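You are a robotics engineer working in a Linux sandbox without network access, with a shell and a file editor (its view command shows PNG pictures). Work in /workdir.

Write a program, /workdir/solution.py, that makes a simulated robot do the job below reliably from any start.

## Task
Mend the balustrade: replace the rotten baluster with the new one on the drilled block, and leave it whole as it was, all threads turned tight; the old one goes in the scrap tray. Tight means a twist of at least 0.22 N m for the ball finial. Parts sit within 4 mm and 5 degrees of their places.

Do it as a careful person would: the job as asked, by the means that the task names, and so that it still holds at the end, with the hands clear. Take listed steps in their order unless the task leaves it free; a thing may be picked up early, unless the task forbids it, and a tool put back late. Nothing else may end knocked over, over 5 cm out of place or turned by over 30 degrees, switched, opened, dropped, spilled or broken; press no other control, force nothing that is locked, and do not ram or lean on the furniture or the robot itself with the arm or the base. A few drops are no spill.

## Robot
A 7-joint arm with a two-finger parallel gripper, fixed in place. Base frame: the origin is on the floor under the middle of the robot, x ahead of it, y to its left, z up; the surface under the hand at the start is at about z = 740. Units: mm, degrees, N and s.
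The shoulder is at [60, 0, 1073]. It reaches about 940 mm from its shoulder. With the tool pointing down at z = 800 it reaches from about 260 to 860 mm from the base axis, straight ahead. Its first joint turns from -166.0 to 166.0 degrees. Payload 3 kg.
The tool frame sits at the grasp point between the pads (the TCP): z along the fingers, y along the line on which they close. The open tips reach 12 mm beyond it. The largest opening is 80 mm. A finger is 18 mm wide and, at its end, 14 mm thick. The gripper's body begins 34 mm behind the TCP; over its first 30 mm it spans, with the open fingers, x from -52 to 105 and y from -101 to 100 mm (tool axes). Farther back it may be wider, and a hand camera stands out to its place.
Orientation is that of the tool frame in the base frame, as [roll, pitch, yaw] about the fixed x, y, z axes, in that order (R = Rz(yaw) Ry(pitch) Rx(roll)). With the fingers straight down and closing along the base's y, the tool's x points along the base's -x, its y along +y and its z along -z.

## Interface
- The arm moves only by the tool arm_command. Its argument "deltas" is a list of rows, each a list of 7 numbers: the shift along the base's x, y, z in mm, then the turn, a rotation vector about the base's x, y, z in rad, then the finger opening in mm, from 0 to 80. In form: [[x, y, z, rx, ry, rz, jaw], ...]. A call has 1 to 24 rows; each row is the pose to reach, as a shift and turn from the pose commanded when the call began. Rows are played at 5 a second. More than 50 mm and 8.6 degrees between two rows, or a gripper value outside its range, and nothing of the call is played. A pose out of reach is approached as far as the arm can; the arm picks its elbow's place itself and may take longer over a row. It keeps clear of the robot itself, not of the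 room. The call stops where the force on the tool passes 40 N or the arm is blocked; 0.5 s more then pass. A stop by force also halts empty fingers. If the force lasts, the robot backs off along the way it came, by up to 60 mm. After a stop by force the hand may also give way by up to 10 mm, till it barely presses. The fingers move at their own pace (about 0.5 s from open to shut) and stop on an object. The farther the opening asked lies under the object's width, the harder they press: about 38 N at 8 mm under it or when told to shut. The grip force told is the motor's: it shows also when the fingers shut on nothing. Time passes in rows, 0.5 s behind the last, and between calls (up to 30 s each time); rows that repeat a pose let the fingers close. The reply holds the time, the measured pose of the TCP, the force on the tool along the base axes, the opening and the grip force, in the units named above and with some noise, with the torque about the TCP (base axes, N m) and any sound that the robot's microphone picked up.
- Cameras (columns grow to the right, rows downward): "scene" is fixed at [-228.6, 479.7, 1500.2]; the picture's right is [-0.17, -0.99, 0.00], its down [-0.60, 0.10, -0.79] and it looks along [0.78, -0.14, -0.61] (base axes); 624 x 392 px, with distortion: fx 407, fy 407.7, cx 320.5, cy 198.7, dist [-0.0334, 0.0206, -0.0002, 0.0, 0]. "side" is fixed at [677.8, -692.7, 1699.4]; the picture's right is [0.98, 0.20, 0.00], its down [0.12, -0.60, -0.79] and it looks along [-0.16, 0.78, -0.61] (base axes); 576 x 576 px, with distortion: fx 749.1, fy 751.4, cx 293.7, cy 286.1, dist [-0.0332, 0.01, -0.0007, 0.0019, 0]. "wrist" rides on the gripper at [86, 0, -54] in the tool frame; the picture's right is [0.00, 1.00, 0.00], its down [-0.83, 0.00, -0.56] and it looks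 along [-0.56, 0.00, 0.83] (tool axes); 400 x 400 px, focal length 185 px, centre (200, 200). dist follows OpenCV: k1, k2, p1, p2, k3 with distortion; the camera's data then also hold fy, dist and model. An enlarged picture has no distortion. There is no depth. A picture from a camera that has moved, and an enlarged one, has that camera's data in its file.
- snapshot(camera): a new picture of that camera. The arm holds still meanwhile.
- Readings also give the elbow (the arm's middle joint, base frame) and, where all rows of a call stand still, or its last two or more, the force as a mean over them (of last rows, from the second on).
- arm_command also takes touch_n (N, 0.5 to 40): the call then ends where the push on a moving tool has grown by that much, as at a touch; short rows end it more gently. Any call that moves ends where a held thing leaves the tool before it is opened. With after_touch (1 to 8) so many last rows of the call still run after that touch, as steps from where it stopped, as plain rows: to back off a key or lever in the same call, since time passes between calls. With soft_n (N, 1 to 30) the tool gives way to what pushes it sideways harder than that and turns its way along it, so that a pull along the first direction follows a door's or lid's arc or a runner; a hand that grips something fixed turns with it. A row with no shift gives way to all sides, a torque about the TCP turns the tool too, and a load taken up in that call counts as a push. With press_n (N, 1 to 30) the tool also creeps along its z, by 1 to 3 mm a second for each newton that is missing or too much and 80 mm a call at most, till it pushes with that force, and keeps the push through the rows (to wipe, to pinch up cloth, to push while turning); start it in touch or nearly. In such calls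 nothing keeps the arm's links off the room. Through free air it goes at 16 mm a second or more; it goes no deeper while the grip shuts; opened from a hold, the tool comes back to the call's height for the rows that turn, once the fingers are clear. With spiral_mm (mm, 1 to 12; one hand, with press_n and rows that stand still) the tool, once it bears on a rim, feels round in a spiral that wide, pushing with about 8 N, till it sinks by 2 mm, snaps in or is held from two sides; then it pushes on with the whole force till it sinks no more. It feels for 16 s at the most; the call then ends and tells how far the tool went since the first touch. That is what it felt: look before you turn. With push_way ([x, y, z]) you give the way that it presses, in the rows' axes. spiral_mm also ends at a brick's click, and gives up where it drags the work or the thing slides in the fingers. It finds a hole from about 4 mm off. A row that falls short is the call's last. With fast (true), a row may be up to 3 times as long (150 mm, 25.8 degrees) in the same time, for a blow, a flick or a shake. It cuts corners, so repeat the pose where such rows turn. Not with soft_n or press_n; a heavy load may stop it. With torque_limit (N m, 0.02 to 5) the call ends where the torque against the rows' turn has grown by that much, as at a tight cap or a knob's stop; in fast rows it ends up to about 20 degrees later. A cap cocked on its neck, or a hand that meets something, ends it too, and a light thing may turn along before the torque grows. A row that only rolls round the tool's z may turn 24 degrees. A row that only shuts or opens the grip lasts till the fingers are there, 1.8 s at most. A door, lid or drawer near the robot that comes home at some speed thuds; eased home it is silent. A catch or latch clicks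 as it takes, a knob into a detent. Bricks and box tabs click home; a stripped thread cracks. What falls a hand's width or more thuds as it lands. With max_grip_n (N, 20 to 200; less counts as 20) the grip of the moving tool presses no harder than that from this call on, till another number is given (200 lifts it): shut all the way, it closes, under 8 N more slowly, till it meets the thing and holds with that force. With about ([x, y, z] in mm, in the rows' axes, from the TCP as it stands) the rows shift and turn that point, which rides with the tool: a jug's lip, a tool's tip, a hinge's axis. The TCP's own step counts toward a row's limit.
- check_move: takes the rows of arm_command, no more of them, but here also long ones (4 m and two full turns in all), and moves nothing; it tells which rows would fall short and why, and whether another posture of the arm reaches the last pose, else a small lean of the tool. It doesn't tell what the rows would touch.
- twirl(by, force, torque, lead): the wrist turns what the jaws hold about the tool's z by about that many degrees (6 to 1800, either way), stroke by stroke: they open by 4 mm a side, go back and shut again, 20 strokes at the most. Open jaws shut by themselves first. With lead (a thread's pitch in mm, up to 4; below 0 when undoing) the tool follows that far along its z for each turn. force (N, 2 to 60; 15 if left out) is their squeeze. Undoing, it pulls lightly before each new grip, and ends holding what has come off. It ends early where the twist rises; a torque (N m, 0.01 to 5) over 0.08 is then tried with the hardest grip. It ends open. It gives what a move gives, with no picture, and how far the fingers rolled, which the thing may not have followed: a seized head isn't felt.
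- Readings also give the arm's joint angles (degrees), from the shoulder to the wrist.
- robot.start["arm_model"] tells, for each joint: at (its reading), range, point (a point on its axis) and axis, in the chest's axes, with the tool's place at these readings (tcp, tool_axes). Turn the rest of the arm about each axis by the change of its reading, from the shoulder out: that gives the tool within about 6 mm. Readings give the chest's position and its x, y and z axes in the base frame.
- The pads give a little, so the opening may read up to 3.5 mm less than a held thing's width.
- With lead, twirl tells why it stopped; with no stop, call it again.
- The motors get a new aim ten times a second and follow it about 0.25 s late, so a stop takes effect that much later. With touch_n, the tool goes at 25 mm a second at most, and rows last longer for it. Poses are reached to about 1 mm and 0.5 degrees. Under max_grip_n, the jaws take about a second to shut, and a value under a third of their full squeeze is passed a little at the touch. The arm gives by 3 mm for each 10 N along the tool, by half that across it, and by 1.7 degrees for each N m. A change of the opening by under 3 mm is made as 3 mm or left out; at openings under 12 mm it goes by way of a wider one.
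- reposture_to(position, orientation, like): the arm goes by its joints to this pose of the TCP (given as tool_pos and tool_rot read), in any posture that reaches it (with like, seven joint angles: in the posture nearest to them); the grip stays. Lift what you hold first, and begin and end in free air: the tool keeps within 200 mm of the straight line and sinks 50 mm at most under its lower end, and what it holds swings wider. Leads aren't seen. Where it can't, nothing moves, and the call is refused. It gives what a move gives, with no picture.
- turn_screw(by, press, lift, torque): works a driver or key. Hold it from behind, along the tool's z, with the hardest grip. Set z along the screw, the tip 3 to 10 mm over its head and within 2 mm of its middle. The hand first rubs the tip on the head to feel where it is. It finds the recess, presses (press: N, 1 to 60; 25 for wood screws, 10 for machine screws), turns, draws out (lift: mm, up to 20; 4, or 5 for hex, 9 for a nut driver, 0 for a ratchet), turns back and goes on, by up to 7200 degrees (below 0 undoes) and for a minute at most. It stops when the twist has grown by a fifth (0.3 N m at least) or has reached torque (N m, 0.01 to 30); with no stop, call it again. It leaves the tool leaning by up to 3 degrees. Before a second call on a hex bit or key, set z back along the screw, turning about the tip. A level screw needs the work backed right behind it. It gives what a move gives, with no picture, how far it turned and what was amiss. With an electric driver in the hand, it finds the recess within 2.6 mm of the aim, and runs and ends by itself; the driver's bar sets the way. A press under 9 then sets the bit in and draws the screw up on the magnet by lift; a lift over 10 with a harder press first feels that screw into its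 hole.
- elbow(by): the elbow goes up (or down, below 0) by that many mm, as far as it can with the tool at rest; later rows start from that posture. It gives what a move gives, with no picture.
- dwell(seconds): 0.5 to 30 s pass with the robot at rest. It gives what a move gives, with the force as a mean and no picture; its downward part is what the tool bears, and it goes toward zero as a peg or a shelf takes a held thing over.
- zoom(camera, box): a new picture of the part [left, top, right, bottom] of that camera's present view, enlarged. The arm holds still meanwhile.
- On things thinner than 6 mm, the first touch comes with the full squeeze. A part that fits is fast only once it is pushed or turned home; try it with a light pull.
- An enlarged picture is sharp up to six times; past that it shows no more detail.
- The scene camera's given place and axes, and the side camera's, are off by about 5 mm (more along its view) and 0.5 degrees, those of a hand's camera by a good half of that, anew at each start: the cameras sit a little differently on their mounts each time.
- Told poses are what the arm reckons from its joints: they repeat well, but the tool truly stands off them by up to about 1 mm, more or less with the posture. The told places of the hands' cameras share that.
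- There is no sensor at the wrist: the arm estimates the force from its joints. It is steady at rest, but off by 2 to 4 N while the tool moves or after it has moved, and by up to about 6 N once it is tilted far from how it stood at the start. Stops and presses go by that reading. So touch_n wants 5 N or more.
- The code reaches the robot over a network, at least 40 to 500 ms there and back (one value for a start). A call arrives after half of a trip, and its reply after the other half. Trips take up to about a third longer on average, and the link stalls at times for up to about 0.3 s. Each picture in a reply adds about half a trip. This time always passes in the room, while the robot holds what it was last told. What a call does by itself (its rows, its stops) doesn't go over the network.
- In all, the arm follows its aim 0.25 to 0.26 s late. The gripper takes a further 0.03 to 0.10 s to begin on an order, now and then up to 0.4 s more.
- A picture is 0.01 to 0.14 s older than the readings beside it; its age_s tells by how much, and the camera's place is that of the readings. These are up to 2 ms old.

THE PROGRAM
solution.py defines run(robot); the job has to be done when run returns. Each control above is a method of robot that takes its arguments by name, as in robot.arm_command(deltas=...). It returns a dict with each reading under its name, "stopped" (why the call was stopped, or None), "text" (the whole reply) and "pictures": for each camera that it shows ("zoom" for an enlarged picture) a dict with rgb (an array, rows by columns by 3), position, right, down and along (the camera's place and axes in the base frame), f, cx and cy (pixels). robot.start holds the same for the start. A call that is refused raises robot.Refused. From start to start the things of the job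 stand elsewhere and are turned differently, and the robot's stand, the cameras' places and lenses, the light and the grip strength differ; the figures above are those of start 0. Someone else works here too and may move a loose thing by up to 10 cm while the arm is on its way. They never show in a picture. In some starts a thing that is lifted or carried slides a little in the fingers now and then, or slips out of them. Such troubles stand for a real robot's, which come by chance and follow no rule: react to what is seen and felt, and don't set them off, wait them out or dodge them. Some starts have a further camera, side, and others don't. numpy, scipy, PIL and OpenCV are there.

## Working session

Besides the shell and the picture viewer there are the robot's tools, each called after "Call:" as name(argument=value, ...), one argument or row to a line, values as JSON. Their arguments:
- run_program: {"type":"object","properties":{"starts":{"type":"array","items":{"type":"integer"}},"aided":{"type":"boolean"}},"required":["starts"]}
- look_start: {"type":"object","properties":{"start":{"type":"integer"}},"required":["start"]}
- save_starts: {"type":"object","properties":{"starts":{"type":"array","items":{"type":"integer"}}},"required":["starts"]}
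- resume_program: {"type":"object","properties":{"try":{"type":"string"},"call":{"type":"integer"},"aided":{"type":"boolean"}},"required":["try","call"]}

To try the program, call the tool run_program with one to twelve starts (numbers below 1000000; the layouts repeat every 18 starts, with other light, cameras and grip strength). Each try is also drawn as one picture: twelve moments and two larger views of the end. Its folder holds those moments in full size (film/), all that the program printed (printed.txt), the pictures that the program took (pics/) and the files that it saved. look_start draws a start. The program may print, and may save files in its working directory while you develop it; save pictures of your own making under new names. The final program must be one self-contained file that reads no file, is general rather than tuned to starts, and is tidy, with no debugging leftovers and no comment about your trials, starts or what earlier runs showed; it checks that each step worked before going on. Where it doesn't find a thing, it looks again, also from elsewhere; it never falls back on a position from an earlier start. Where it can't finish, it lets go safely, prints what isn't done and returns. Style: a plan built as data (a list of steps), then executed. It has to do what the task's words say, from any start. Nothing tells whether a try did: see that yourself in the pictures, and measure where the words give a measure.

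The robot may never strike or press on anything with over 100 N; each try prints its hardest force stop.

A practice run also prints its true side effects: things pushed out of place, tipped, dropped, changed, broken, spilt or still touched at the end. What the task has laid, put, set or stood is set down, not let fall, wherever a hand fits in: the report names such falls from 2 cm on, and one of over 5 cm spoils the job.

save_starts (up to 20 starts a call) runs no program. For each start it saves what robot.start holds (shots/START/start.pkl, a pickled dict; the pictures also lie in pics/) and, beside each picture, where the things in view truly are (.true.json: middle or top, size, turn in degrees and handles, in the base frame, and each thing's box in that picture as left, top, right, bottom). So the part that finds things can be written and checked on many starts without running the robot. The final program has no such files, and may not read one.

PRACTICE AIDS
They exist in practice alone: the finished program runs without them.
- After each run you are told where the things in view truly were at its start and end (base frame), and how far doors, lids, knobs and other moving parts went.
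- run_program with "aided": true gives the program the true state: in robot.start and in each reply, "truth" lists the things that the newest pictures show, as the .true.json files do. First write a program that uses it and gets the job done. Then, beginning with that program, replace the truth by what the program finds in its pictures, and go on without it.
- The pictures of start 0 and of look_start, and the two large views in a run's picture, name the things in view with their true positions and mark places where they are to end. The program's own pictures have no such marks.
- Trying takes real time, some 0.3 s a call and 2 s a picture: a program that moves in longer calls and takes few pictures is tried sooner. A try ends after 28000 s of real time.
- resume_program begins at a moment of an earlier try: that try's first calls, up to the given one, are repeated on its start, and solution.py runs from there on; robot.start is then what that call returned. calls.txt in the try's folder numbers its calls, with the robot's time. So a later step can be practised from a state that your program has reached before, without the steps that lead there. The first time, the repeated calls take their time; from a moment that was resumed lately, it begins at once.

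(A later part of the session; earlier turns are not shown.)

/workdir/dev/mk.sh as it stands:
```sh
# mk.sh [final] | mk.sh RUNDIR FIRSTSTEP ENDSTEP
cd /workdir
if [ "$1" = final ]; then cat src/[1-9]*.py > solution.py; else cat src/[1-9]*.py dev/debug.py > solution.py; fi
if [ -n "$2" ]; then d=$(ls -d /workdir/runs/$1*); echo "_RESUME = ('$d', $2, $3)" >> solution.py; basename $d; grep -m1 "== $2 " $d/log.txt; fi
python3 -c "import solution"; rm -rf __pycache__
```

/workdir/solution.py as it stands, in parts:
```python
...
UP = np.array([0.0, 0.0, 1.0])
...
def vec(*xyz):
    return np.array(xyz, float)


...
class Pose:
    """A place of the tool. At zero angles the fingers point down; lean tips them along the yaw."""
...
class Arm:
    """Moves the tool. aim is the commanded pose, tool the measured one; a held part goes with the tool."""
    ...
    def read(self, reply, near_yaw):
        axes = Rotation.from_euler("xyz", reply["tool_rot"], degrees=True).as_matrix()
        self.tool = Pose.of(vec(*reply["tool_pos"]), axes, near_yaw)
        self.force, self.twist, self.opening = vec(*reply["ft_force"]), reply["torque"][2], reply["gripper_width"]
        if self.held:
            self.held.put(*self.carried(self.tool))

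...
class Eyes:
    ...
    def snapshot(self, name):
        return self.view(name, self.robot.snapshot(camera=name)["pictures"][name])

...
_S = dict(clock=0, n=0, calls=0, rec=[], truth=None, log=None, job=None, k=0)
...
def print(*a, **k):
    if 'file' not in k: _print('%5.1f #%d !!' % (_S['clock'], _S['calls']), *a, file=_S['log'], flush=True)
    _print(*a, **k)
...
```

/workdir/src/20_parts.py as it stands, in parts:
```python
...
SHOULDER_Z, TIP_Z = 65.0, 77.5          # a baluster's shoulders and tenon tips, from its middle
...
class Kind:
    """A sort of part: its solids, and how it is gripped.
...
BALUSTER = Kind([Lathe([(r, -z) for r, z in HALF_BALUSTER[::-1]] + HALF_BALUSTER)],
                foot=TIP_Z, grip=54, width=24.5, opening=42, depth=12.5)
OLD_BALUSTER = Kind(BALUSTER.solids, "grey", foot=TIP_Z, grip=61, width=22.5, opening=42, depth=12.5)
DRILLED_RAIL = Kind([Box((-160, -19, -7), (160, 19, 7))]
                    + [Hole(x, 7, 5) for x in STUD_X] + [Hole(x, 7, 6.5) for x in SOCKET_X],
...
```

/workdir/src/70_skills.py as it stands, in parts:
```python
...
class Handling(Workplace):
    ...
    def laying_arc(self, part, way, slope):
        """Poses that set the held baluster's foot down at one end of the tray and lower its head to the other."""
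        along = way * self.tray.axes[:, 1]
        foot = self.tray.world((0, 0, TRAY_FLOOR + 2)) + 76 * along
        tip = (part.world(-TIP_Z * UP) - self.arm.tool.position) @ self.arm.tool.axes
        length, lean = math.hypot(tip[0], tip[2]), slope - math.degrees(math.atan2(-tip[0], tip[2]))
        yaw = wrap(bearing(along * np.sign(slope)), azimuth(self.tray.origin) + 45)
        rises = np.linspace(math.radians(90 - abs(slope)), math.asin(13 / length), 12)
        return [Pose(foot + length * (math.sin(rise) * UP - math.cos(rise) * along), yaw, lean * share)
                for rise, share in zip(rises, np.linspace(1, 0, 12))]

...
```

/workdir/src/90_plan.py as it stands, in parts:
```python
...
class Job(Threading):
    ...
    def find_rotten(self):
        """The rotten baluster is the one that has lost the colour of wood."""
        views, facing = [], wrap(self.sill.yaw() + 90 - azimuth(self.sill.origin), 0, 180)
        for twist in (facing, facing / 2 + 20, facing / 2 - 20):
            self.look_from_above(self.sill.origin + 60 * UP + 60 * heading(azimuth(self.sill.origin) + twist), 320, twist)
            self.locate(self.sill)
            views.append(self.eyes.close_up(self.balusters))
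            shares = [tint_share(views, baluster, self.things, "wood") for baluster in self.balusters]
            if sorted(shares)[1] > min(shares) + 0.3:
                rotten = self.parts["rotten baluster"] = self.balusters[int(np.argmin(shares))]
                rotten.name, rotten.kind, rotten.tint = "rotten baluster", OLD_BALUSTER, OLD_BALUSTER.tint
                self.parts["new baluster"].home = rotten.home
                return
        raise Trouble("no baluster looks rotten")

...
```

```bash
cd /workdir; for s in 0 5; do grep -v search runs/015_start$s/log.txt | cut -c1-210 | sed -n '/== 7/,$p' | tail -16; done; grep -v search runs/015_start13/log.txt | cut -c1-210 | sed -n '/== 7/,$p' | tail -62
```

```text
376.5 #153    reach_for<take<scrap 9 {'touch_n': 8} [657.5 345.5 900.5] F [0.8 1.2 0.2] Tz -0.09 w 41.5  
376.5 #154 fit46 confirm<reach_for v26 rotten baluster 1 0.95 [657.5 345.6 839.6] yaw 132.8 tilt 0.2 d [-0.2  0.2 -0.4] true [657.0, 346.0, 841.0] -47.0 0
378.4 #155    move<reach_for<take 1  [657.5 345.5 900.5] F [0.8 1.  0.3] Tz -0.09 w 41.5  
379.7 #156    shut_on<take<scrap 1 {'max_grip_n': 200} [657.5 345.5 900.6] F [0.9 1.  0.6] Tz -0.15 w 22.0  
382.2 #157    lift<take<scrap 7 {'touch_n': 14} [657.6 345.6 926.6] F [0.7 1.  0.4] Tz -0.14 w 21.8  
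386.8 #158    travel<look_from_above<lay_in_tray 18  [ 274.4  434.2 1179.6] F [0.9 1.5 0.6] Tz -0.12 w 21.8  
386.8 #159 fit47 confirm<locate v27 tray 1 0.84 [322.8 536.4 738.3] yaw 135.3 tilt 0.0 d [-0.4  3.3 -1.7] true [324.0, 536.0, 755.0] -45.0 0
386.8 #160 fit48 confirm<check_hold v28 rotten baluster 1 0.95 [ 271.9  426.1 1118.7] yaw 107.0 tilt 7.7 d [ 0.9 -0.4 -0.5] true [272.0, 427.0, 1119.0] -79.0 8
392.4 #161    travel<lay_in_tray<scrap 15  [318.3 531.4 909.4] F [0.7 1.  0.4] Tz -0.27 w 21.8  
392.4 #162 fit49 confirm<locate v29 tray 1 0.89 [321.9 535.1 738.5] yaw 135.2 tilt 0.0 d [-0.9 -1.3  0.2] true [324.0, 536.0, 755.0] -45.0 0
392.4 #163 fit50 confirm<check_hold v30 rotten baluster 1 0.92 [299.8 510.9 853.5] yaw 91.9 tilt 26.8 d [ 2.2  2.  -2.5] true [300.0, 512.0, 854.0] -96.0 27
396.8 #164    lay_in_tray<scrap<f 8 {'touch_n': 10} [317.7 530.6 871.1] F [0.6 1.1 0.8] Tz -0.21 w 21.8  
398.0 #165    lay_in_tray<scrap<f 1 {'max_grip_n': 20} [317.7 530.5 871.1] F [0.6 1.1 0.9] Tz -0.21 w 22.0  
404.3 #166    scrap<f<run 12 {'touch_n': 14} [367.7 579.7 776.9] F [0.4 1.8 5.9] Tz -0.23 w 12.8 stopped in row 12: the held thing left the tool; the commanded pose is now the measured on 
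404.3 #166 !! lay the rotten baluster in the tray: the rotten baluster slipped out
404.3 #166 !! Not done: lay the rotten baluster in the tray; put the new baluster in; put the drilled rail back; put the handrail back; screw the second finial tight; screw the first finial tight; check the bal
377.4 #154    reach_for<take<scrap 9 {'touch_n': 8} [560.1 361.6 900.6] F [-0.5 -1.1  2.3] Tz 0.2 w 41.5  
377.4 #155 fit47 confirm<reach_for v26 rotten baluster 1 0.96 [561.2 361.8 839.3] yaw 152.2 tilt 0.2 d [ 0.2 -0.1 -0.6] true [560.0, 361.0, 841.0] -27.0 0
379.0 #156    move<reach_for<take 1  [560.1 361.5 899.9] F [ 0.  -2.2  1.7] Tz 0.2 w 41.5  
380.3 #157    shut_on<take<scrap 1 {'max_grip_n': 200} [560.3 361.6 901.1] F [ 0.1 -1.4  4. ] Tz 0.27 w 22.0 stopped in row 1: the force on the tool passed its limit at 40 N (the readings are from af 
382.8 #158    lift<take<scrap 7 {'touch_n': 14} [560.3 361.4 926.4] F [-0.2 -1.6 -1.6] Tz 0.02 w 22.0  
388.1 #159    travel<look_from_above<lay_in_tray 22  [  44.6  567.9 1179.3] F [ 0.5 -0.8 -0.3] Tz 0.04 w 22.0  
388.1 #160 fit48 confirm<locate v27 tray 1 0.86 [ 41.7 678.3 742.8] yaw 134.7 tilt 0.0 d [-0.2  0.7  2.4] true [41.0, 677.0, 755.0] -45.0 0
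388.1 #161 fit49 confirm<check_hold v28 rotten baluster 1 0.95 [  45.3  560.  1118.4] yaw -132.4 tilt 7.6 d [1.  0.2 0.5] true [44.0, 559.0, 1119.0] 48.0 8
394.0 #162    travel<lay_in_tray<scrap 18  [ 37.1 673.5 912.6] F [ 0.9 -1.2  0.5] Tz 0.03 w 22.0  
394.0 #163 fit50 confirm<locate v29 tray 1 0.86 [ 43.6 680.  743.2] yaw 134.7 tilt 0.0 d [1.9 1.7 0.4] true [41.0, 677.0, 755.0] -45.0 0
394.0 #164 fit51 confirm<check_hold v30 rotten baluster 1 0.95 [ 15.5 652.9 859.5] yaw -2.9 tilt 29.3 d [0.9 0.4 0. ] true [15.0, 653.0, 861.0] 178.0 29
398.2 #165    lay_in_tray<scrap<f 8 {'touch_n': 10} [ 39.1 675.5 874.1] F [ 2.9  0.  -0.1] Tz 0.21 w 22.0  
399.3 #166    lay_in_tray<scrap<f 1 {'max_grip_n': 20} [ 39.  675.4 873.9] F [ 2.9  0.  -0.1] Tz 0.21 w 22.0  
405.8 #167    scrap<f<run 12 {'touch_n': 14} [ 88.  725.  777.4] F [ 1.3 -0.8 11.7] Tz -0.07 w 11.8 stopped in row 12: the force on the tool changed by as much as was asked; the commanded po 
405.8 #167 !! lay the rotten baluster in the tray: the rotten baluster slipped out
405.8 #167 !! Not done: lay the rotten baluster in the tray; put the new baluster in; put the drilled rail back; put the handrail back; screw the second finial tight; screw the first finial tight; check the bal
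468.6 #257 == 7 lay the rotten baluster in the tray
473.1 #258    travel<reach_for<take 17  [821.8 178.7 966.5] F [-0.4  1.5  0.8] Tz 0.06 w 42.5  
473.1 #259 fit43 confirm<locate v25 sill 5 0.87 [814.  155.1 740.2] yaw 62.0 tilt 0.1 d [ 0.1 -0.1 -0.1] true [815.0, 153.0, 846.0] -118.0 0
473.1 #259 fit44 confirm<locate v25 rotten baluster 1 0.84 [826.8 179.4 841. ] yaw 62.0 tilt 0.2 d [-0.   0.4 -0.1] true [828.0, 177.0, 841.0] -117.0 0
474.2 #260    travel<reach_for<take 2  [827.  179.  944.8] F [-0.7  1.8  0.5] Tz -0.05 w 42.5  
477.0 #261    reach_for<take<scrap 9 {'touch_n': 8} [826.7 179.5 901.7] F [-1.   1.9  1.8] Tz 0.1 w 42.5  
477.0 #262 fit45 confirm<reach_for v26 rotten baluster 1 0.94 [826.4 179.3 840.6] yaw 62.0 tilt 0.2 d [-0.4 -0.1 -0.4] true [828.0, 177.0, 841.0] -117.0 0
477.9 #263    move<reach_for<take 1  [826.7 179.5 901.8] F [-0.9  1.9  1.7] Tz 0.12 w 42.5  
478.9 #264    shut_on<take<scrap 1 {'max_grip_n': 200} [826.1 179.  901.7] F [-1.   1.7  1.8] Tz 0.11 w 21.4  
481.0 #265    lift<take<scrap 7 {'touch_n': 14} [826.1 179.  928.1] F [-0.8  1.4 -0.3] Tz -0.01 w 21.4  
485.6 #266    travel<look_from_above<lay_in_tray 20  [ 359.2  234.8 1179.4] F [-0.8  1.8  0.1] Tz -0.07 w 21.4  
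485.6 #267 fit46 confirm<locate v27 tray 1 0.84 [446.9 304.8 739.1] yaw 127.5 tilt 0.0 d [ 0.6  2.1 -1.5] true [450.0, 303.0, 755.0] 127.0 0
485.6 #268 fit47 confirm<check_hold v28 rotten baluster 1 0.93 [ 351.8  230.1 1119.1] yaw -3.1 tilt 7.7 d [-0.9  0.3  0.3] true [352.0, 229.0, 1119.0] 178.0 8
491.3 #269    travel<lay_in_tray<scrap 23  [451.8 308.8 909.8] F [-0.7 -0.4  2.7] Tz -0.01 w 21.4  
491.3 #270 fit48 confirm<locate v29 tray 1 0.90 [445.2 303.6 739.5] yaw 127.7 tilt 0.0 d [-1.7 -1.1  0.4] true [450.0, 303.0, 755.0] 127.0 0
491.3 #271 fit49 confirm<check_hold v30 rotten baluster 1 0.93 [476.8 328.8 857.6] yaw 172.4 tilt 29.9 d [0.1 2.2 0.5] true [479.0, 328.0, 857.0] -7.0 30
494.1 #272    lay_in_tray<scrap<f 8 {'touch_n': 10} [450.2 307.8 871.2] F [-1.5  0.2  3.3] Tz -0.17 w 21.4  
494.9 #273    lay_in_tray<scrap<f 1 {'max_grip_n': 20} [450.1 307.8 871.1] F [-1.5  0.4  3.2] Tz -0.18 w 21.8  
501.0 #274    scrap<f<run 12 {'touch_n': 14} [395.7 265.9 759.2] F [-0.4  2.4  3.1] Tz 0.07 w 21.8  
501.9 #275    let_go<release<lay_in_tray 1  [395.8 265.9 758.2] F [-1.4  1.7  1. ] Tz 0.12 w 41.7  
503.3 #276    move<release<lay_in_tray 4  [396.  265.8 803.4] F [-0.5  1.  -0.9] Tz 0.08 w 41.7  
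508.5 #277    travel<look_from_above<scrap 23  [ 386.   257.8 1040.4] F [ 0.   2.  -1.2] Tz 0.05 w 41.7  
508.5 #278 fit50 confirm<scrap v31 rotten baluster 1 0.97 [444.8 303.4 755.5] yaw -52.6 tilt 90.0 d [-0.3 -0.2 -1. ] true [445.0, 302.0, 757.0] -53.0 90
508.5 #278 == 8 put the new baluster in
513.3 #279    travel<reach_for<take 20  [594.5 176.6 948.1] F [-1.5  1.   1.4] Tz -0.05 w 41.7  
513.3 #280 fit51 confirm<locate v32 new baluster 2 0.85 [595.1 177.2 829.5] yaw 0.0 tilt 0.0 d [ 0.5  0.4 -0.1] true [596.0, 176.0, 829.0] -55.0 0
514.4 #281    travel<reach_for<take 2  [594.4 176.7 925.6] F [-0.8  0.7  1.3] Tz 0.11 w 41.7  
517.2 #282    reach_for<take<put_in 9 {'touch_n': 8} [594.7 177.1 882.9] F [-1.2  0.5  0.7] Tz 0.07 w 41.7  
517.2 #283 fit52 confirm<reach_for v33 new baluster 1 0.94 [595.6 177.  829.5] yaw -0.0 tilt 0.1 d [ 0.5 -0.2 -0.1] true [596.0, 176.0, 829.0] -55.0 0
518.0 #284    move<reach_for<take 1  [595.1 176.5 883.5] F [-1.1  0.2  0.1] Tz 0.06 w 41.7  
519.0 #285    shut_on<take<put_in 1 {'max_grip_n': 200} [595.1 176.4 883.5] F [-1.2  0.5  0.2] Tz 0.07 w 23.4  
521.2 #286    lift<take<put_in 7 {'touch_n': 14} [595.8 176.9 909.9] F [-0.8  1.  -0.4] Tz -0.11 w 23.4  
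526.6 #287    travel<sight_guides<seat 24  [ 686.9  170.4 1156.6] F [-0.9  0.9  0.7] Tz 0.09 w 23.4  
532.1 #288    travel<sight_guides<seat 24  [812.  175.4 988.6] F [-1.6  0.8  0.5] Tz -0.06 w 23.4  
533.2 #289    travel<sight_guides<seat 3  [826.2 178.7 932.2] F [-1.5  1.5  0.9] Tz 0.06 w 23.4  
533.2 #290 fit53 confirm<locate v34 sill 4 0.87 [814.7 155.3 741.4] yaw 61.9 tilt 0.1 d [0.7 0.2 1.3] true [815.0, 153.0, 846.0] -118.0 0
533.2 #291 fit54 sight_guides<seat v35 guides 1 0.84 [814.8 155.6 741.4] yaw 61.9 tilt 0.1 d [ 0.1  0.3 -0. ] 
534.4 #292    travel<hover<seat 1  [826.8 179.1 915.8] F [-0.5  1.3  0.9] Tz 0.07 w 23.4  
534.4 #293 fit55 confirm<check_hold v36 new baluster 1 0.91 [826.6 180.3 862. ] yaw -105.2 tilt 0.5 d [-0.5  1.   0.2] true [827.0, 178.0, 861.0] -160.0 0
535.2 #294    move<hover<seat 1  [827.2 178.1 915.5] F [-0.8  1.5  0.4] Tz 0.03 w 23.4  
536.0 #295    move<hover<seat 1  [827.8 178.8 915.4] F [-1.4  1.4  0.6] Tz 0.03 w 23.4  
537.6 #296    seat<put_in<f 5 {'touch_n': 7} [828.6 179.1 901.5] F [-1.   0.3  0.4] Tz 0.07 w 23.4  
537.6 #297 fit56 confirm<check_hold v37 new baluster 1 0.95 [827.5 179.6 847.4] yaw -105.2 tilt 0.6 d [-1.1 -0.2 -0.3] true [828.0, 178.0, 846.0] -160.0 0
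539.1 #298    seat<put_in<f 4 {'touch_n': 7} [828.5 179.1 896.1] F [-1.7  0.7  5. ] Tz 0.08 w 23.4  
539.1 #299 fit57 confirm<check_hold v38 new baluster 1 0.95 [827.4 179.8 842. ] yaw -105.2 tilt 0.7 d [-0.1  0.2  0. ] true [828.0, 178.0, 841.0] -160.0 1
540.2 #300    let_go<release<seat 1  [828.4 179.2 894. ] F [-1.7  1.3  1.1] Tz 0.03 w 42.5  
541.6 #301    move<release<seat 4  [828.2 179.2 938.7] F [-1.4  1.3 -0.3] Tz -0.04 w 42.5  
541.6 #301 == 9 put the drilled rail back
545.8 #302    travel<reach_for<take 18  [596.6 -43.9 904.7] F [-0.5  0.9  1.1] Tz 0.04 w 62.4  
545.8 #303 fit58 confirm<locate v39 drilled rail 1 0.79 [560.4 -10.  748.9] yaw 138.8 tilt 0.0 d [0.8 0.2 1.3] true [561.0, -12.0, 747.0] -41.0 0
547.7 #304    travel<reach_for<take 6  [559.7 -10.3 798. ] F [-2.1  1.1  1.2] Tz -0.05 w 62.4  
550.4 #305    reach_for<take<put_in 9 {'touch_n': 8} [560.1  -9.9 757.1] F [-0.8  2.   1.3] Tz 0.05 w 62.4  
550.4 #306 fit59 confirm<reach_for v40 drilled rail 1 0.97 [560.6 -10.3 748.8] yaw 138.8 tilt 0.1 d [ 0.2 -0.2 -0.1] true [561.0, -12.0, 747.0] -41.0 0
551.3 #307    move<reach_for<take 1  [560.1  -9.9 757.1] F [-0.8  2.1  1.3] Tz 0.04 w 62.4  
552.3 #308    shut_on<take<put_in 1 {'max_grip_n': 200} [560.5 -10.4 756.3] F [-0.6  2.   1. ] Tz 0.07 w 37.4  
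553.9 #309    lift<take<put_in 5 {'touch_n': 14} [560.7 -10.  770.2] F [-0.6  1.1 -1.7] Tz 0.11 w 37.4  
555.3 #310    travel<sight_guides<seat 24  [559.9 -11.1 937.3] F [-1.2  0.3 -0.8] Tz -0.01 w 28.5 stopped in row 5: the held thing left the tool; the commanded pose is now the measured one  heard: thud
555.3 #310 !! put the drilled rail back: the drilled rail slipped out
555.3 #310 !! Not done: put the drilled rail back; put the handrail back; screw the second finial tight; screw the first finial tight; check the balustrade; stand clear
```

```bash
cd /workdir && ls runs/015_start0/film runs/015_start13/film; python3 dev/vf.py 015_start0 600 2 48 50
```

```text
runs/015_start0/film:
00_0s.png
01_26s.png
02_54s.png
03_76s.png
04_92s.png
05_118s.png
06_143s.png
07_188s.png
08_224s.png
09_283s.png
10_335s.png
11_404s.png

runs/015_start13/film:
00_0s.png
01_26s.png
02_51s.png
03_82s.png
04_108s.png
05_141s.png
06_179s.png
07_222s.png
08_275s.png
09_360s.png
10_450s.png
11_555s.png
```

View /workdir/dev/m.png

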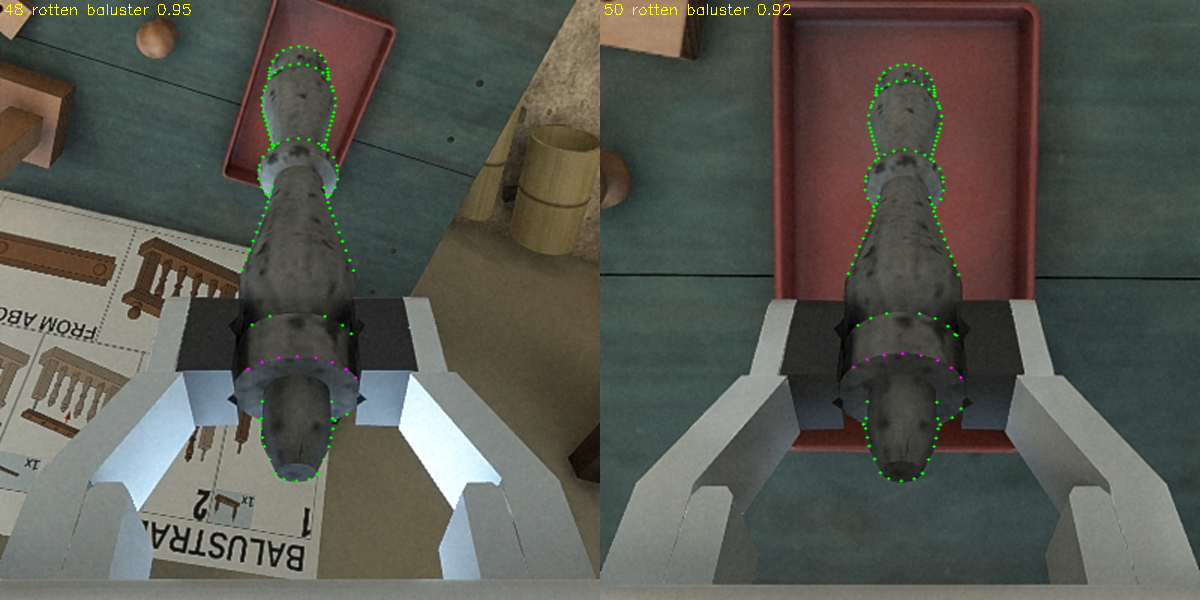

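View /workdir/runs/015_start13/film.png

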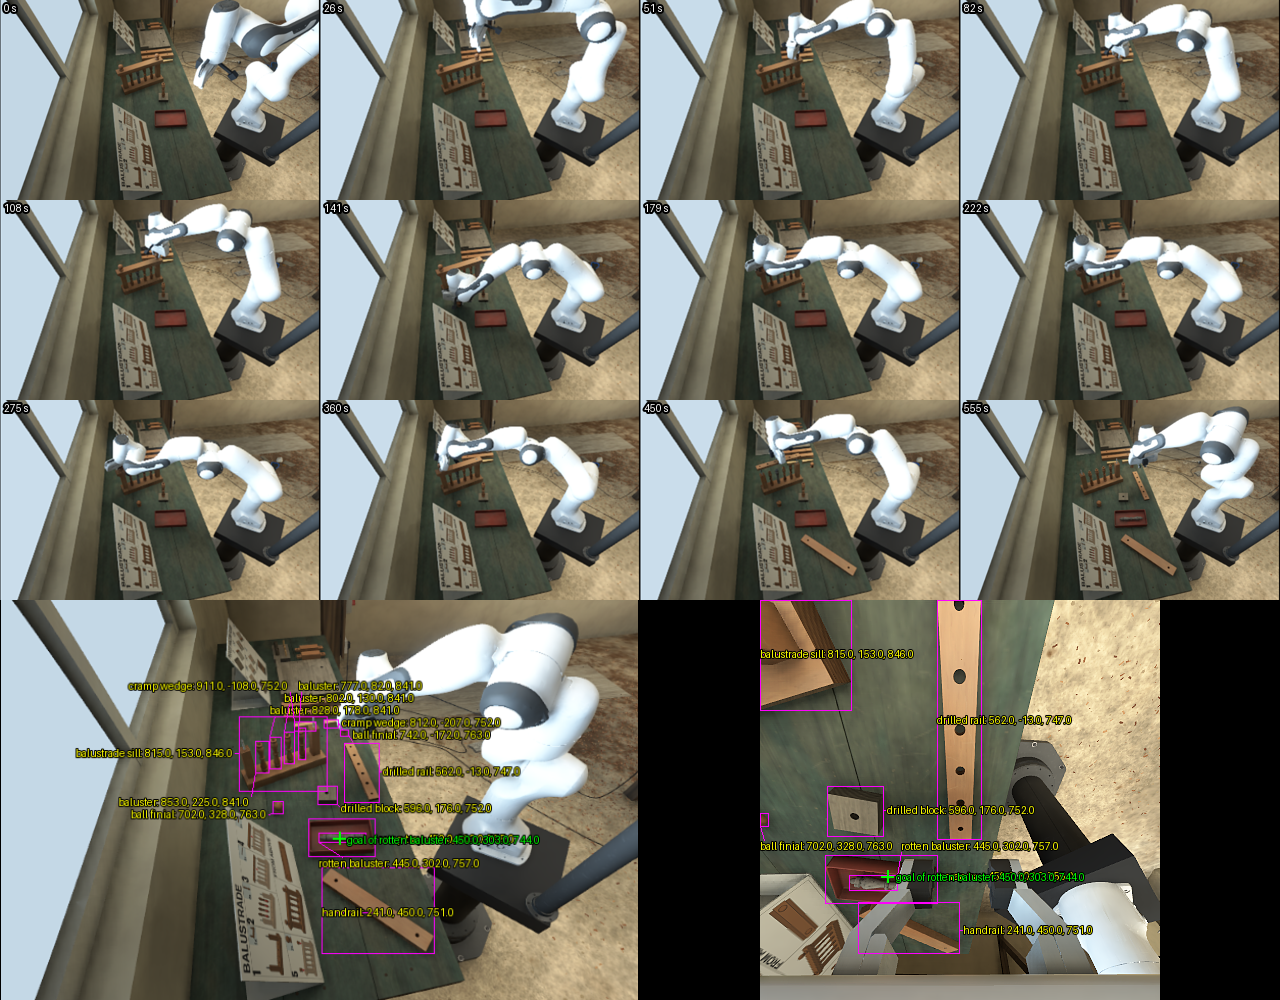

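```bash
cd /workdir && sh dev/mk.sh 015_start0 7 8 && cat >> solution.py <<'E'
_play = Arm.play
def play(self, poses, **o):
    if len(poses) == 12 and o.get('touch_n') == 14:
        for k, p in enumerate(poses):
            r = _play(self, [p], **o)
            v = _S['job'].eyes.snapshot('wrist')
            t = [t for t in _S['truth'] if 'rotten' in t['name']]
            if t:
                t = t[0]; print(k, p.position, 'lean %.0f' % p.lean, self.tool.position, self.force, self.opening, t['centre'], t['tilt'], t['foot_top_z'], 'dist %.1f' % np.linalg.norm(vec(*t['centre']) - self.tool.position), r)
        return None
    return _play(self, poses, **o)
Arm.play = play
E
```

```text
015_start0
367.4 #149 == 7 lay the rotten baluster in the tray
```

Call:
resume_program(
  try="015_start0",
  call=149,
  aided=true,
)

```text
start 0: the program ran to its end; ended at 422 s after 37 calls; force stops 0; side effects: grille rotten is still touched; picture: runs/016_start0/film.png
truly, at the start (base frame, mm): balustrade sill middle [675.0, 327.0, 846.0], turned -48.0 degrees; baluster middle [621.0, 387.0, 841.0], turned -48.0 degrees; baluster middle [727.0, 102.0, 829.0], turned -20.0 degrees; baluster middle [694.0, 307.0, 841.0], turned -48.0 degrees; baluster middle [730.0, 267.0, 841.0], turned -48.0 degrees; drilled rail middle [675.0, 327.0, 913.0], turned -48.0 degrees; handrail middle [675.0, 327.0, 931.0], turned -48.0 degrees; ball finial middle [585.0, 427.0, 965.0], turned -48.0 degrees; ball finial middle [766.0, 227.0, 965.0], turned -48.0 degrees; rotten baluster middle [657.0, 347.0, 841.0], turned -48.0 degrees; scrap tray top [324.0, 536.0, 744.0], turned -45.0 degrees
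truly, at the end (base frame, mm): balustrade sill middle [675.0, 326.0, 846.0], turned -47.0 degrees; baluster middle [621.0, 386.0, 841.0], turned -47.0 degrees; baluster middle [727.0, 102.0, 829.0], turned -20.0 degrees; baluster middle [694.0, 307.0, 841.0], turned -47.0 degrees; baluster middle [730.0, 267.0, 841.0], turned -47.0 degrees; drilled rail middle [586.0, 193.0, 747.0], turned 109.0 degrees; handrail middle [420.0, 250.0, 751.0], turned -55.0 degrees; ball finial middle [419.0, 412.0, 763.0], turned -56.0 degrees; ball finial middle [761.0, -70.0, 763.0], turned 151.0 degrees; rotten baluster middle [325.0, 539.0, 759.0], turned -36.0 degrees; scrap tray top [323.0, 535.0, 744.0], turned -45.0 degrees; scrap tray middle [323.0, 535.0, 755.0], turned -45.0 degrees; leaflet middle [598.0, 694.0, 873.0], turned -43.0 degrees
0 [320.  533.4 865.3] lean -33 [320.  533.6 865.3] [1.2 1.  2.5] 22.0 [299.0, 512.0, 812.0] 31 [736.0, 888.0] dist 61.2 None
1 [327.2 540.7 858.8] lean -30 [326.6 540.8 859.2] [0.  0.6 1.4] 22.0 [304.0, 516.0, 809.0] 36 [735.0, 882.0] dist 60.4 None
2 [334.  547.5 851.5] lean -27 [334.2 547.4 852.1] [0.7 2.  2. ] 22.0 [307.0, 520.0, 805.0] 41 [734.0, 876.0] dist 60.9 None
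3 [340.3 553.8 843.3] lean -24 [340.5 554.2 843.9] [1.6 2.  2.8] 22.3 [311.0, 524.0, 800.0] 46 [733.0, 867.0] dist 60.9 None
4 [346.  559.6 834.4] lean -21 [345.6 559.  834.4] [0.8 1.9 1. ] 22.3 [314.0, 526.0, 794.0] 52 [732.0, 855.0] dist 61.0 None
5 [351.2 564.9 824.8] lean -18 [351.4 564.8 825.4] [1.8 2.2 1.7] 22.3 [317.0, 530.0, 788.0] 58 [731.0, 845.0] dist 61.6 None
6 [355.8 569.5 814.6] lean -15 [355.3 569.  814. ] [1.  1.7 0.1] 22.3 [319.0, 532.0, 782.0] 65 [732.0, 831.0] dist 60.9 None
7 [359.8 573.5 803.9] lean -12 [360.2 573.2 803.2] [0.9 2.4 1.1] 22.3 [322.0, 535.0, 775.0] 72 [733.0, 817.0] dist 60.9 None
8 [363.1 576.8 792.8] lean -9 [363.4 576.4 792.2] [1.6 1.  0.2] 22.6 [324.0, 537.0, 768.0] 78 [735.0, 802.0] dist 60.7 None
9 [365.7 579.5 781.3] lean -6 [365.7 579.2 781.2] [0.9 1.6 0.8] 22.3 [327.0, 539.0, 761.0] 85 [736.0, 787.0] dist 59.3 None
lay the rotten baluster in the tray: the rotten baluster slipped out
Not done: lay the rotten baluster in the tray
```

```bash
cd /workdir && python3 - <<'E'
p='src/20_parts.py'; s=open(p).read()
s=s.replace('''OLD_BALUSTER = Kind(BALUSTER.solids, "grey", foot=TIP_Z, grip=61, width=22.5, opening=42, depth=12.5)\n''','')
s=s.replace("foot=TIP_Z, grip=54, width=24.5","foot=TIP_Z, grip=51, width=24.5")
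open(p,'w').write(s)
p='src/90_plan.py'; s=open(p).read()
s=s.replace('''rotten.name, rotten.kind, rotten.tint = "rotten baluster", OLD_BALUSTER, OLD_BALUSTER.tint''','''rotten.name, rotten.tint = "rotten baluster", "grey"''')
open(p,'w').write(s)
p='src/70_skills.py'; s=open(p).read()
s=s.replace('''        rises = np.linspace(math.radians(90 - abs(slope)), math.asin(13 / length), 12)
        return [Pose(foot + length * (math.sin(rise) * UP - math.cos(rise) * along), yaw, lean * share)
                for rise, share in zip(rises, np.linspace(1, 0, 12))]''','''        rises = np.linspace(math.radians(90 - abs(slope)), math.asin(29 / length), 12)
        return [Pose(foot + length * (math.sin(rise) * UP - math.cos(rise) * along), yaw, lean)
                for rise, lean in zip(rises, np.linspace(lean, math.copysign(24, slope), 12))]''')
open(p,'w').write(s)
E
cat > dev/x_arc.py <<'E'
OLD_BALUSTER = BALUSTER
_play = Arm.play
def play(self, poses, **o):
    if len(poses) == 12 and o.get('touch_n') == 14:
        for k, p in enumerate(poses):
            r = _play(self, [p], **o)
            if k % 2 == 0: continue
            v = _S['job'].eyes.snapshot('wrist')
            t = [t for t in _S['truth'] if 'rotten' in t['name']]
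            if t:
                t = t[0]; print(k, 'lean %.0f' % p.lean, self.tool.position, self.force, self.opening, t['centre'], t['tilt'], 'rel', (vec(*t['centre']) - self.tool.position) @ self.tool.axes, r)
        return None
    return _play(self, poses, **o)
Arm.play = play
E
sh dev/mk.sh 015_start0 7 9 && cat dev/x_arc.py >> solution.py
```

```text
015_start0
367.4 #149 == 7 lay the rotten baluster in the tray
```

Call:
resume_program(
  try="015_start0",
  call=149,
  aided=true,
)

```text
start 0: the program ran to its end; ended at 464 s after 60 calls; force stops 0; side effects: none; picture: runs/017_start0/film.png
truly, at the start (base frame, mm): balustrade sill middle [675.0, 327.0, 846.0], turned -48.0 degrees; baluster middle [621.0, 387.0, 841.0], turned -48.0 degrees; baluster middle [727.0, 102.0, 829.0], turned -20.0 degrees; baluster middle [694.0, 307.0, 841.0], turned -48.0 degrees; baluster middle [730.0, 267.0, 841.0], turned -48.0 degrees; drilled rail middle [675.0, 327.0, 913.0], turned -48.0 degrees; handrail middle [675.0, 327.0, 931.0], turned -48.0 degrees; ball finial middle [585.0, 427.0, 965.0], turned -48.0 degrees; ball finial middle [766.0, 227.0, 965.0], turned -48.0 degrees; rotten baluster middle [657.0, 347.0, 841.0], turned -48.0 degrees; scrap tray top [324.0, 536.0, 744.0], turned -45.0 degrees
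truly, at the end (base frame, mm): balustrade sill middle [675.0, 326.0, 846.0], turned -47.0 degrees; baluster middle [621.0, 386.0, 841.0], turned -47.0 degrees; baluster middle [657.0, 347.0, 841.0], turned -58.0 degrees; baluster middle [694.0, 307.0, 841.0], turned -47.0 degrees; baluster middle [730.0, 267.0, 841.0], turned -47.0 degrees; drilled rail middle [586.0, 193.0, 747.0], turned 109.0 degrees; handrail middle [420.0, 250.0, 751.0], turned -55.0 degrees; ball finial middle [419.0, 412.0, 763.0], turned -56.0 degrees; ball finial middle [761.0, -70.0, 763.0], turned 151.0 degrees; rotten baluster middle [320.0, 533.0, 757.0], turned -45.0 degrees; scrap tray top [324.0, 536.0, 744.0], turned -45.0 degrees; drilled block middle [727.0, 102.0, 752.0], turned -20.0 degrees; leaflet middle [598.0, 694.0, 873.0], turned -43.0 degrees; scrap tray middle [324.0, 536.0, 755.0], turned -45.0 degrees
1 lean 30 [325.5 538.6 850.8] [-1.2 -0.1  3.1] 24.4 [345.0, 558.0, 810.0] 35 rel [-3.6 -0.2 49.1] None
3 lean 28 [315.5 527.9 838. ] [-0.2  1.5  0.5] 24.4 [339.0, 552.0, 801.0] 45 rel [-11.8   0.5  48.6] None
5 lean 27 [305.3 518.5 823.8] [0.9 1.6 0. ] 24.4 [332.0, 545.0, 792.0] 54 rel [-18.7  -0.3  45.6] None
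7 lean 26 [298.6 511.1 808.3] [0.2 1.8 1.2] 24.4 [328.0, 541.0, 783.0] 64 rel [-26.3   0.4  41.3] None
9 lean 25 [292.6 505.4 791.1] [1.3 2.2 1.1] 24.4 [324.0, 537.0, 772.0] 74 rel [-32.3   0.2  36.1] None
11 lean 24 [288.2 501.4 773.5] [1.4 1.  0.5] 24.4 [321.0, 534.0, 762.0] 84 rel [-37.5  -0.1  29.4] None
The balustrade is mended.
```

```bash
cd /workdir && sh dev/mk.sh 015_start0 7 99 && echo "OLD_BALUSTER = BALUSTER" >> solution.py; nproc
```

```text
015_start0
367.4 #149 == 7 lay the rotten baluster in the tray
2
```

Call:
resume_program(
  try="015_start0",
  call=149,
  aided=true,
)

```text
start 0: the program ran to its end; ended at 507 s after 73 calls; force stops 0; side effects: none; picture: runs/018_start0/film.png
truly, at the start (base frame, mm): balustrade sill middle [675.0, 327.0, 846.0], turned -48.0 degrees; baluster middle [621.0, 387.0, 841.0], turned -48.0 degrees; baluster middle [727.0, 102.0, 829.0], turned -20.0 degrees; baluster middle [694.0, 307.0, 841.0], turned -48.0 degrees; baluster middle [730.0, 267.0, 841.0], turned -48.0 degrees; drilled rail middle [675.0, 327.0, 913.0], turned -48.0 degrees; handrail middle [675.0, 327.0, 931.0], turned -48.0 degrees; ball finial middle [585.0, 427.0, 965.0], turned -48.0 degrees; ball finial middle [766.0, 227.0, 965.0], turned -48.0 degrees; rotten baluster middle [657.0, 347.0, 841.0], turned -48.0 degrees; scrap tray top [324.0, 536.0, 744.0], turned -45.0 degrees
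truly, at the end (base frame, mm): balustrade sill middle [675.0, 326.0, 846.0], turned -47.0 degrees; baluster middle [621.0, 386.0, 841.0], turned -47.0 degrees; baluster middle [657.0, 347.0, 841.0], turned -58.0 degrees; baluster middle [694.0, 307.0, 841.0], turned -47.0 degrees; baluster middle [730.0, 267.0, 841.0], turned -47.0 degrees; drilled rail middle [676.0, 327.0, 913.0], turned -47.0 degrees; handrail middle [430.0, 255.0, 751.0], turned -48.0 degrees; ball finial middle [419.0, 412.0, 763.0], turned -56.0 degrees; ball finial middle [761.0, -70.0, 763.0], turned 151.0 degrees; rotten baluster middle [321.0, 533.0, 757.0], turned -45.0 degrees; scrap tray top [324.0, 536.0, 744.0], turned -45.0 degrees; scrap tray middle [324.0, 536.0, 755.0], turned -45.0 degrees; drilled block middle [727.0, 102.0, 752.0], turned -20.0 degrees
put the handrail back: the handrail slipped out
Not done: put the handrail back; screw the second finial tight; screw the first finial tight; check the balustrade; stand clear
```

```bash
cd /workdir; grep -v search runs/018_start0/log.txt | cut -c1-190 | sed -n '/== 9/,$p' | grep -v "travel<" | head -120
```

```text
447.6 #191 == 9 put the drilled rail back
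452.8 #193 fit15 confirm<locate v14 drilled rail 1 0.81 [586.  192.6 747. ] yaw -71.0 tilt 0.0 d [5.8 2.6 0. ] true [586.0, 193.0, 747.0] 109.0 0
454.7 #195 fit16 confirm<locate v15 drilled rail 1 0.78 [586.  192.5 747.1] yaw -71.0 tilt 0.0 d [-0.  -0.1  0.1] true [586.0, 193.0, 747.0] 109.0 0
460.9 #197    reach_for<take<put_in 9 {'touch_n': 8} [585.6 192.6 754.7] F [1.  0.9 0.5] Tz 0.08 w 62.3  
460.9 #198 fit17 confirm<reach_for v16 drilled rail 1 0.96 [586.2 192.4 746.6] yaw -71.0 tilt 0.2 d [ 0.2 -0.1 -0.5] true [586.0, 193.0, 747.0] 109.0 0
462.8 #199    move<reach_for<take 1  [585.7 192.5 754.9] F [1.  1.  0.5] Tz 0.07 w 62.3  
464.1 #200    shut_on<take<put_in 1 {'max_grip_n': 200} [586.6 192.5 754.8] F [0.3 0.7 1.2] Tz -0.16 w 37.4  
466.1 #201    lift<take<put_in 5 {'touch_n': 14} [586.2 192.3 768.1] F [ 0.9  2.1 -1. ] Tz -0.12 w 37.4  
471.9 #203 fit18 confirm<locate v17 sill 5 0.87 [676.  325.7 739.5] yaw 132.9 tilt 0.0 d [-0.1 -0.1  0.3] true [675.0, 326.0, 846.0] -47.0 0
471.9 #204 fit19 sight_guides<seat v18 guides 1 0.91 [676.1 325.9 739.5] yaw 132.8 tilt 0.0 d [0.1 0.2 0. ] 
476.8 #206 fit20 confirm<check_hold v19 drilled rail 1 0.96 [677.  323.8 964.3] yaw 132.6 tilt 0.2 d [ 0.5 -1.9  0.2] true [677.0, 325.0, 965.0] -48.0 0
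478.8 #207    move<hover<seat 1  [675.5 327.8 972.1] F [ 1.   1.9 -1. ] Tz -0.12 w 37.4  
480.8 #208    seat<put_in<f 5 {'touch_n': 7} [675.4 327.7 958.4] F [ 0.8  1.8 -0.8] Tz 0.04 w 37.4  
480.8 #209 fit21 confirm<check_hold v20 drilled rail 1 0.96 [676.3 325.7 950.2] yaw 132.8 tilt 0.3 d [ 0.3 -0.1 -0.2] true [676.0, 327.0, 951.0] -47.0 0
485.2 #210    seat<put_in<f 8 {'touch_n': 7} [675.5 327.6 920.9] F [0.8 1.3 1. ] Tz -0.04 w 37.4 stopped in row 8: the force on the tool changed by as much as was asked; the commanded pos 
485.2 #211 fit22 confirm<check_hold v21 drilled rail 1 0.91 [676.4 326.1 912.5] yaw 132.8 tilt 0.3 d [ 0.   0.6 -0.2] true [676.0, 327.0, 913.0] -47.0 0
487.4 #212    let_go<release<seat 1  [675.5 327.6 921. ] F [0.9 1.4 1. ] Tz -0.06 w 62.6  
489.1 #213    move<release<seat 4  [675.3 327.2 966.1] F [0.4 1.8 0.6] Tz -0.03 w 62.6  
489.1 #213 == 10 put the handrail back
493.4 #215 fit23 confirm<locate v22 handrail 1 0.74 [420.6 249.8 750.6] yaw 125.3 tilt 0.0 d [ 0.6  0.2 -0.4] true [420.0, 250.0, 751.0] -55.0 0
499.3 #217    reach_for<take<put_in 9 {'touch_n': 8} [420.6 249.8 754.2] F [ 1.4  1.  -0.3] Tz -0.21 w 74.5  
499.3 #218 fit24 confirm<reach_for v23 handrail 1 0.80 [420.2 249.5 750.7] yaw 125.2 tilt 0.1 d [-0.4 -0.3  0.1] true [420.0, 250.0, 751.0] -55.0 0
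501.2 #219    move<reach_for<take 1  [420.6 249.9 754.3] F [ 1.5  1.  -0.4] Tz -0.21 w 74.5  
502.6 #220    shut_on<take<put_in 1 {'max_grip_n': 200} [420.6 249.8 754.3] F [ 1.8  1.  -0.1] Tz -0.14 w 49.9  
504.6 #221    lift<take<put_in 5 {'touch_n': 14} [420.5 249.3 768.3] F [ 0.7  1.7 -3.2] Tz -0.2 w 49.9  
506.6 #222 !! put the handrail back: the handrail slipped out
506.6 #222 !! Not done: put the handrail back; screw the second finial tight; screw the first finial tight; check the balustrade; stand clear
```

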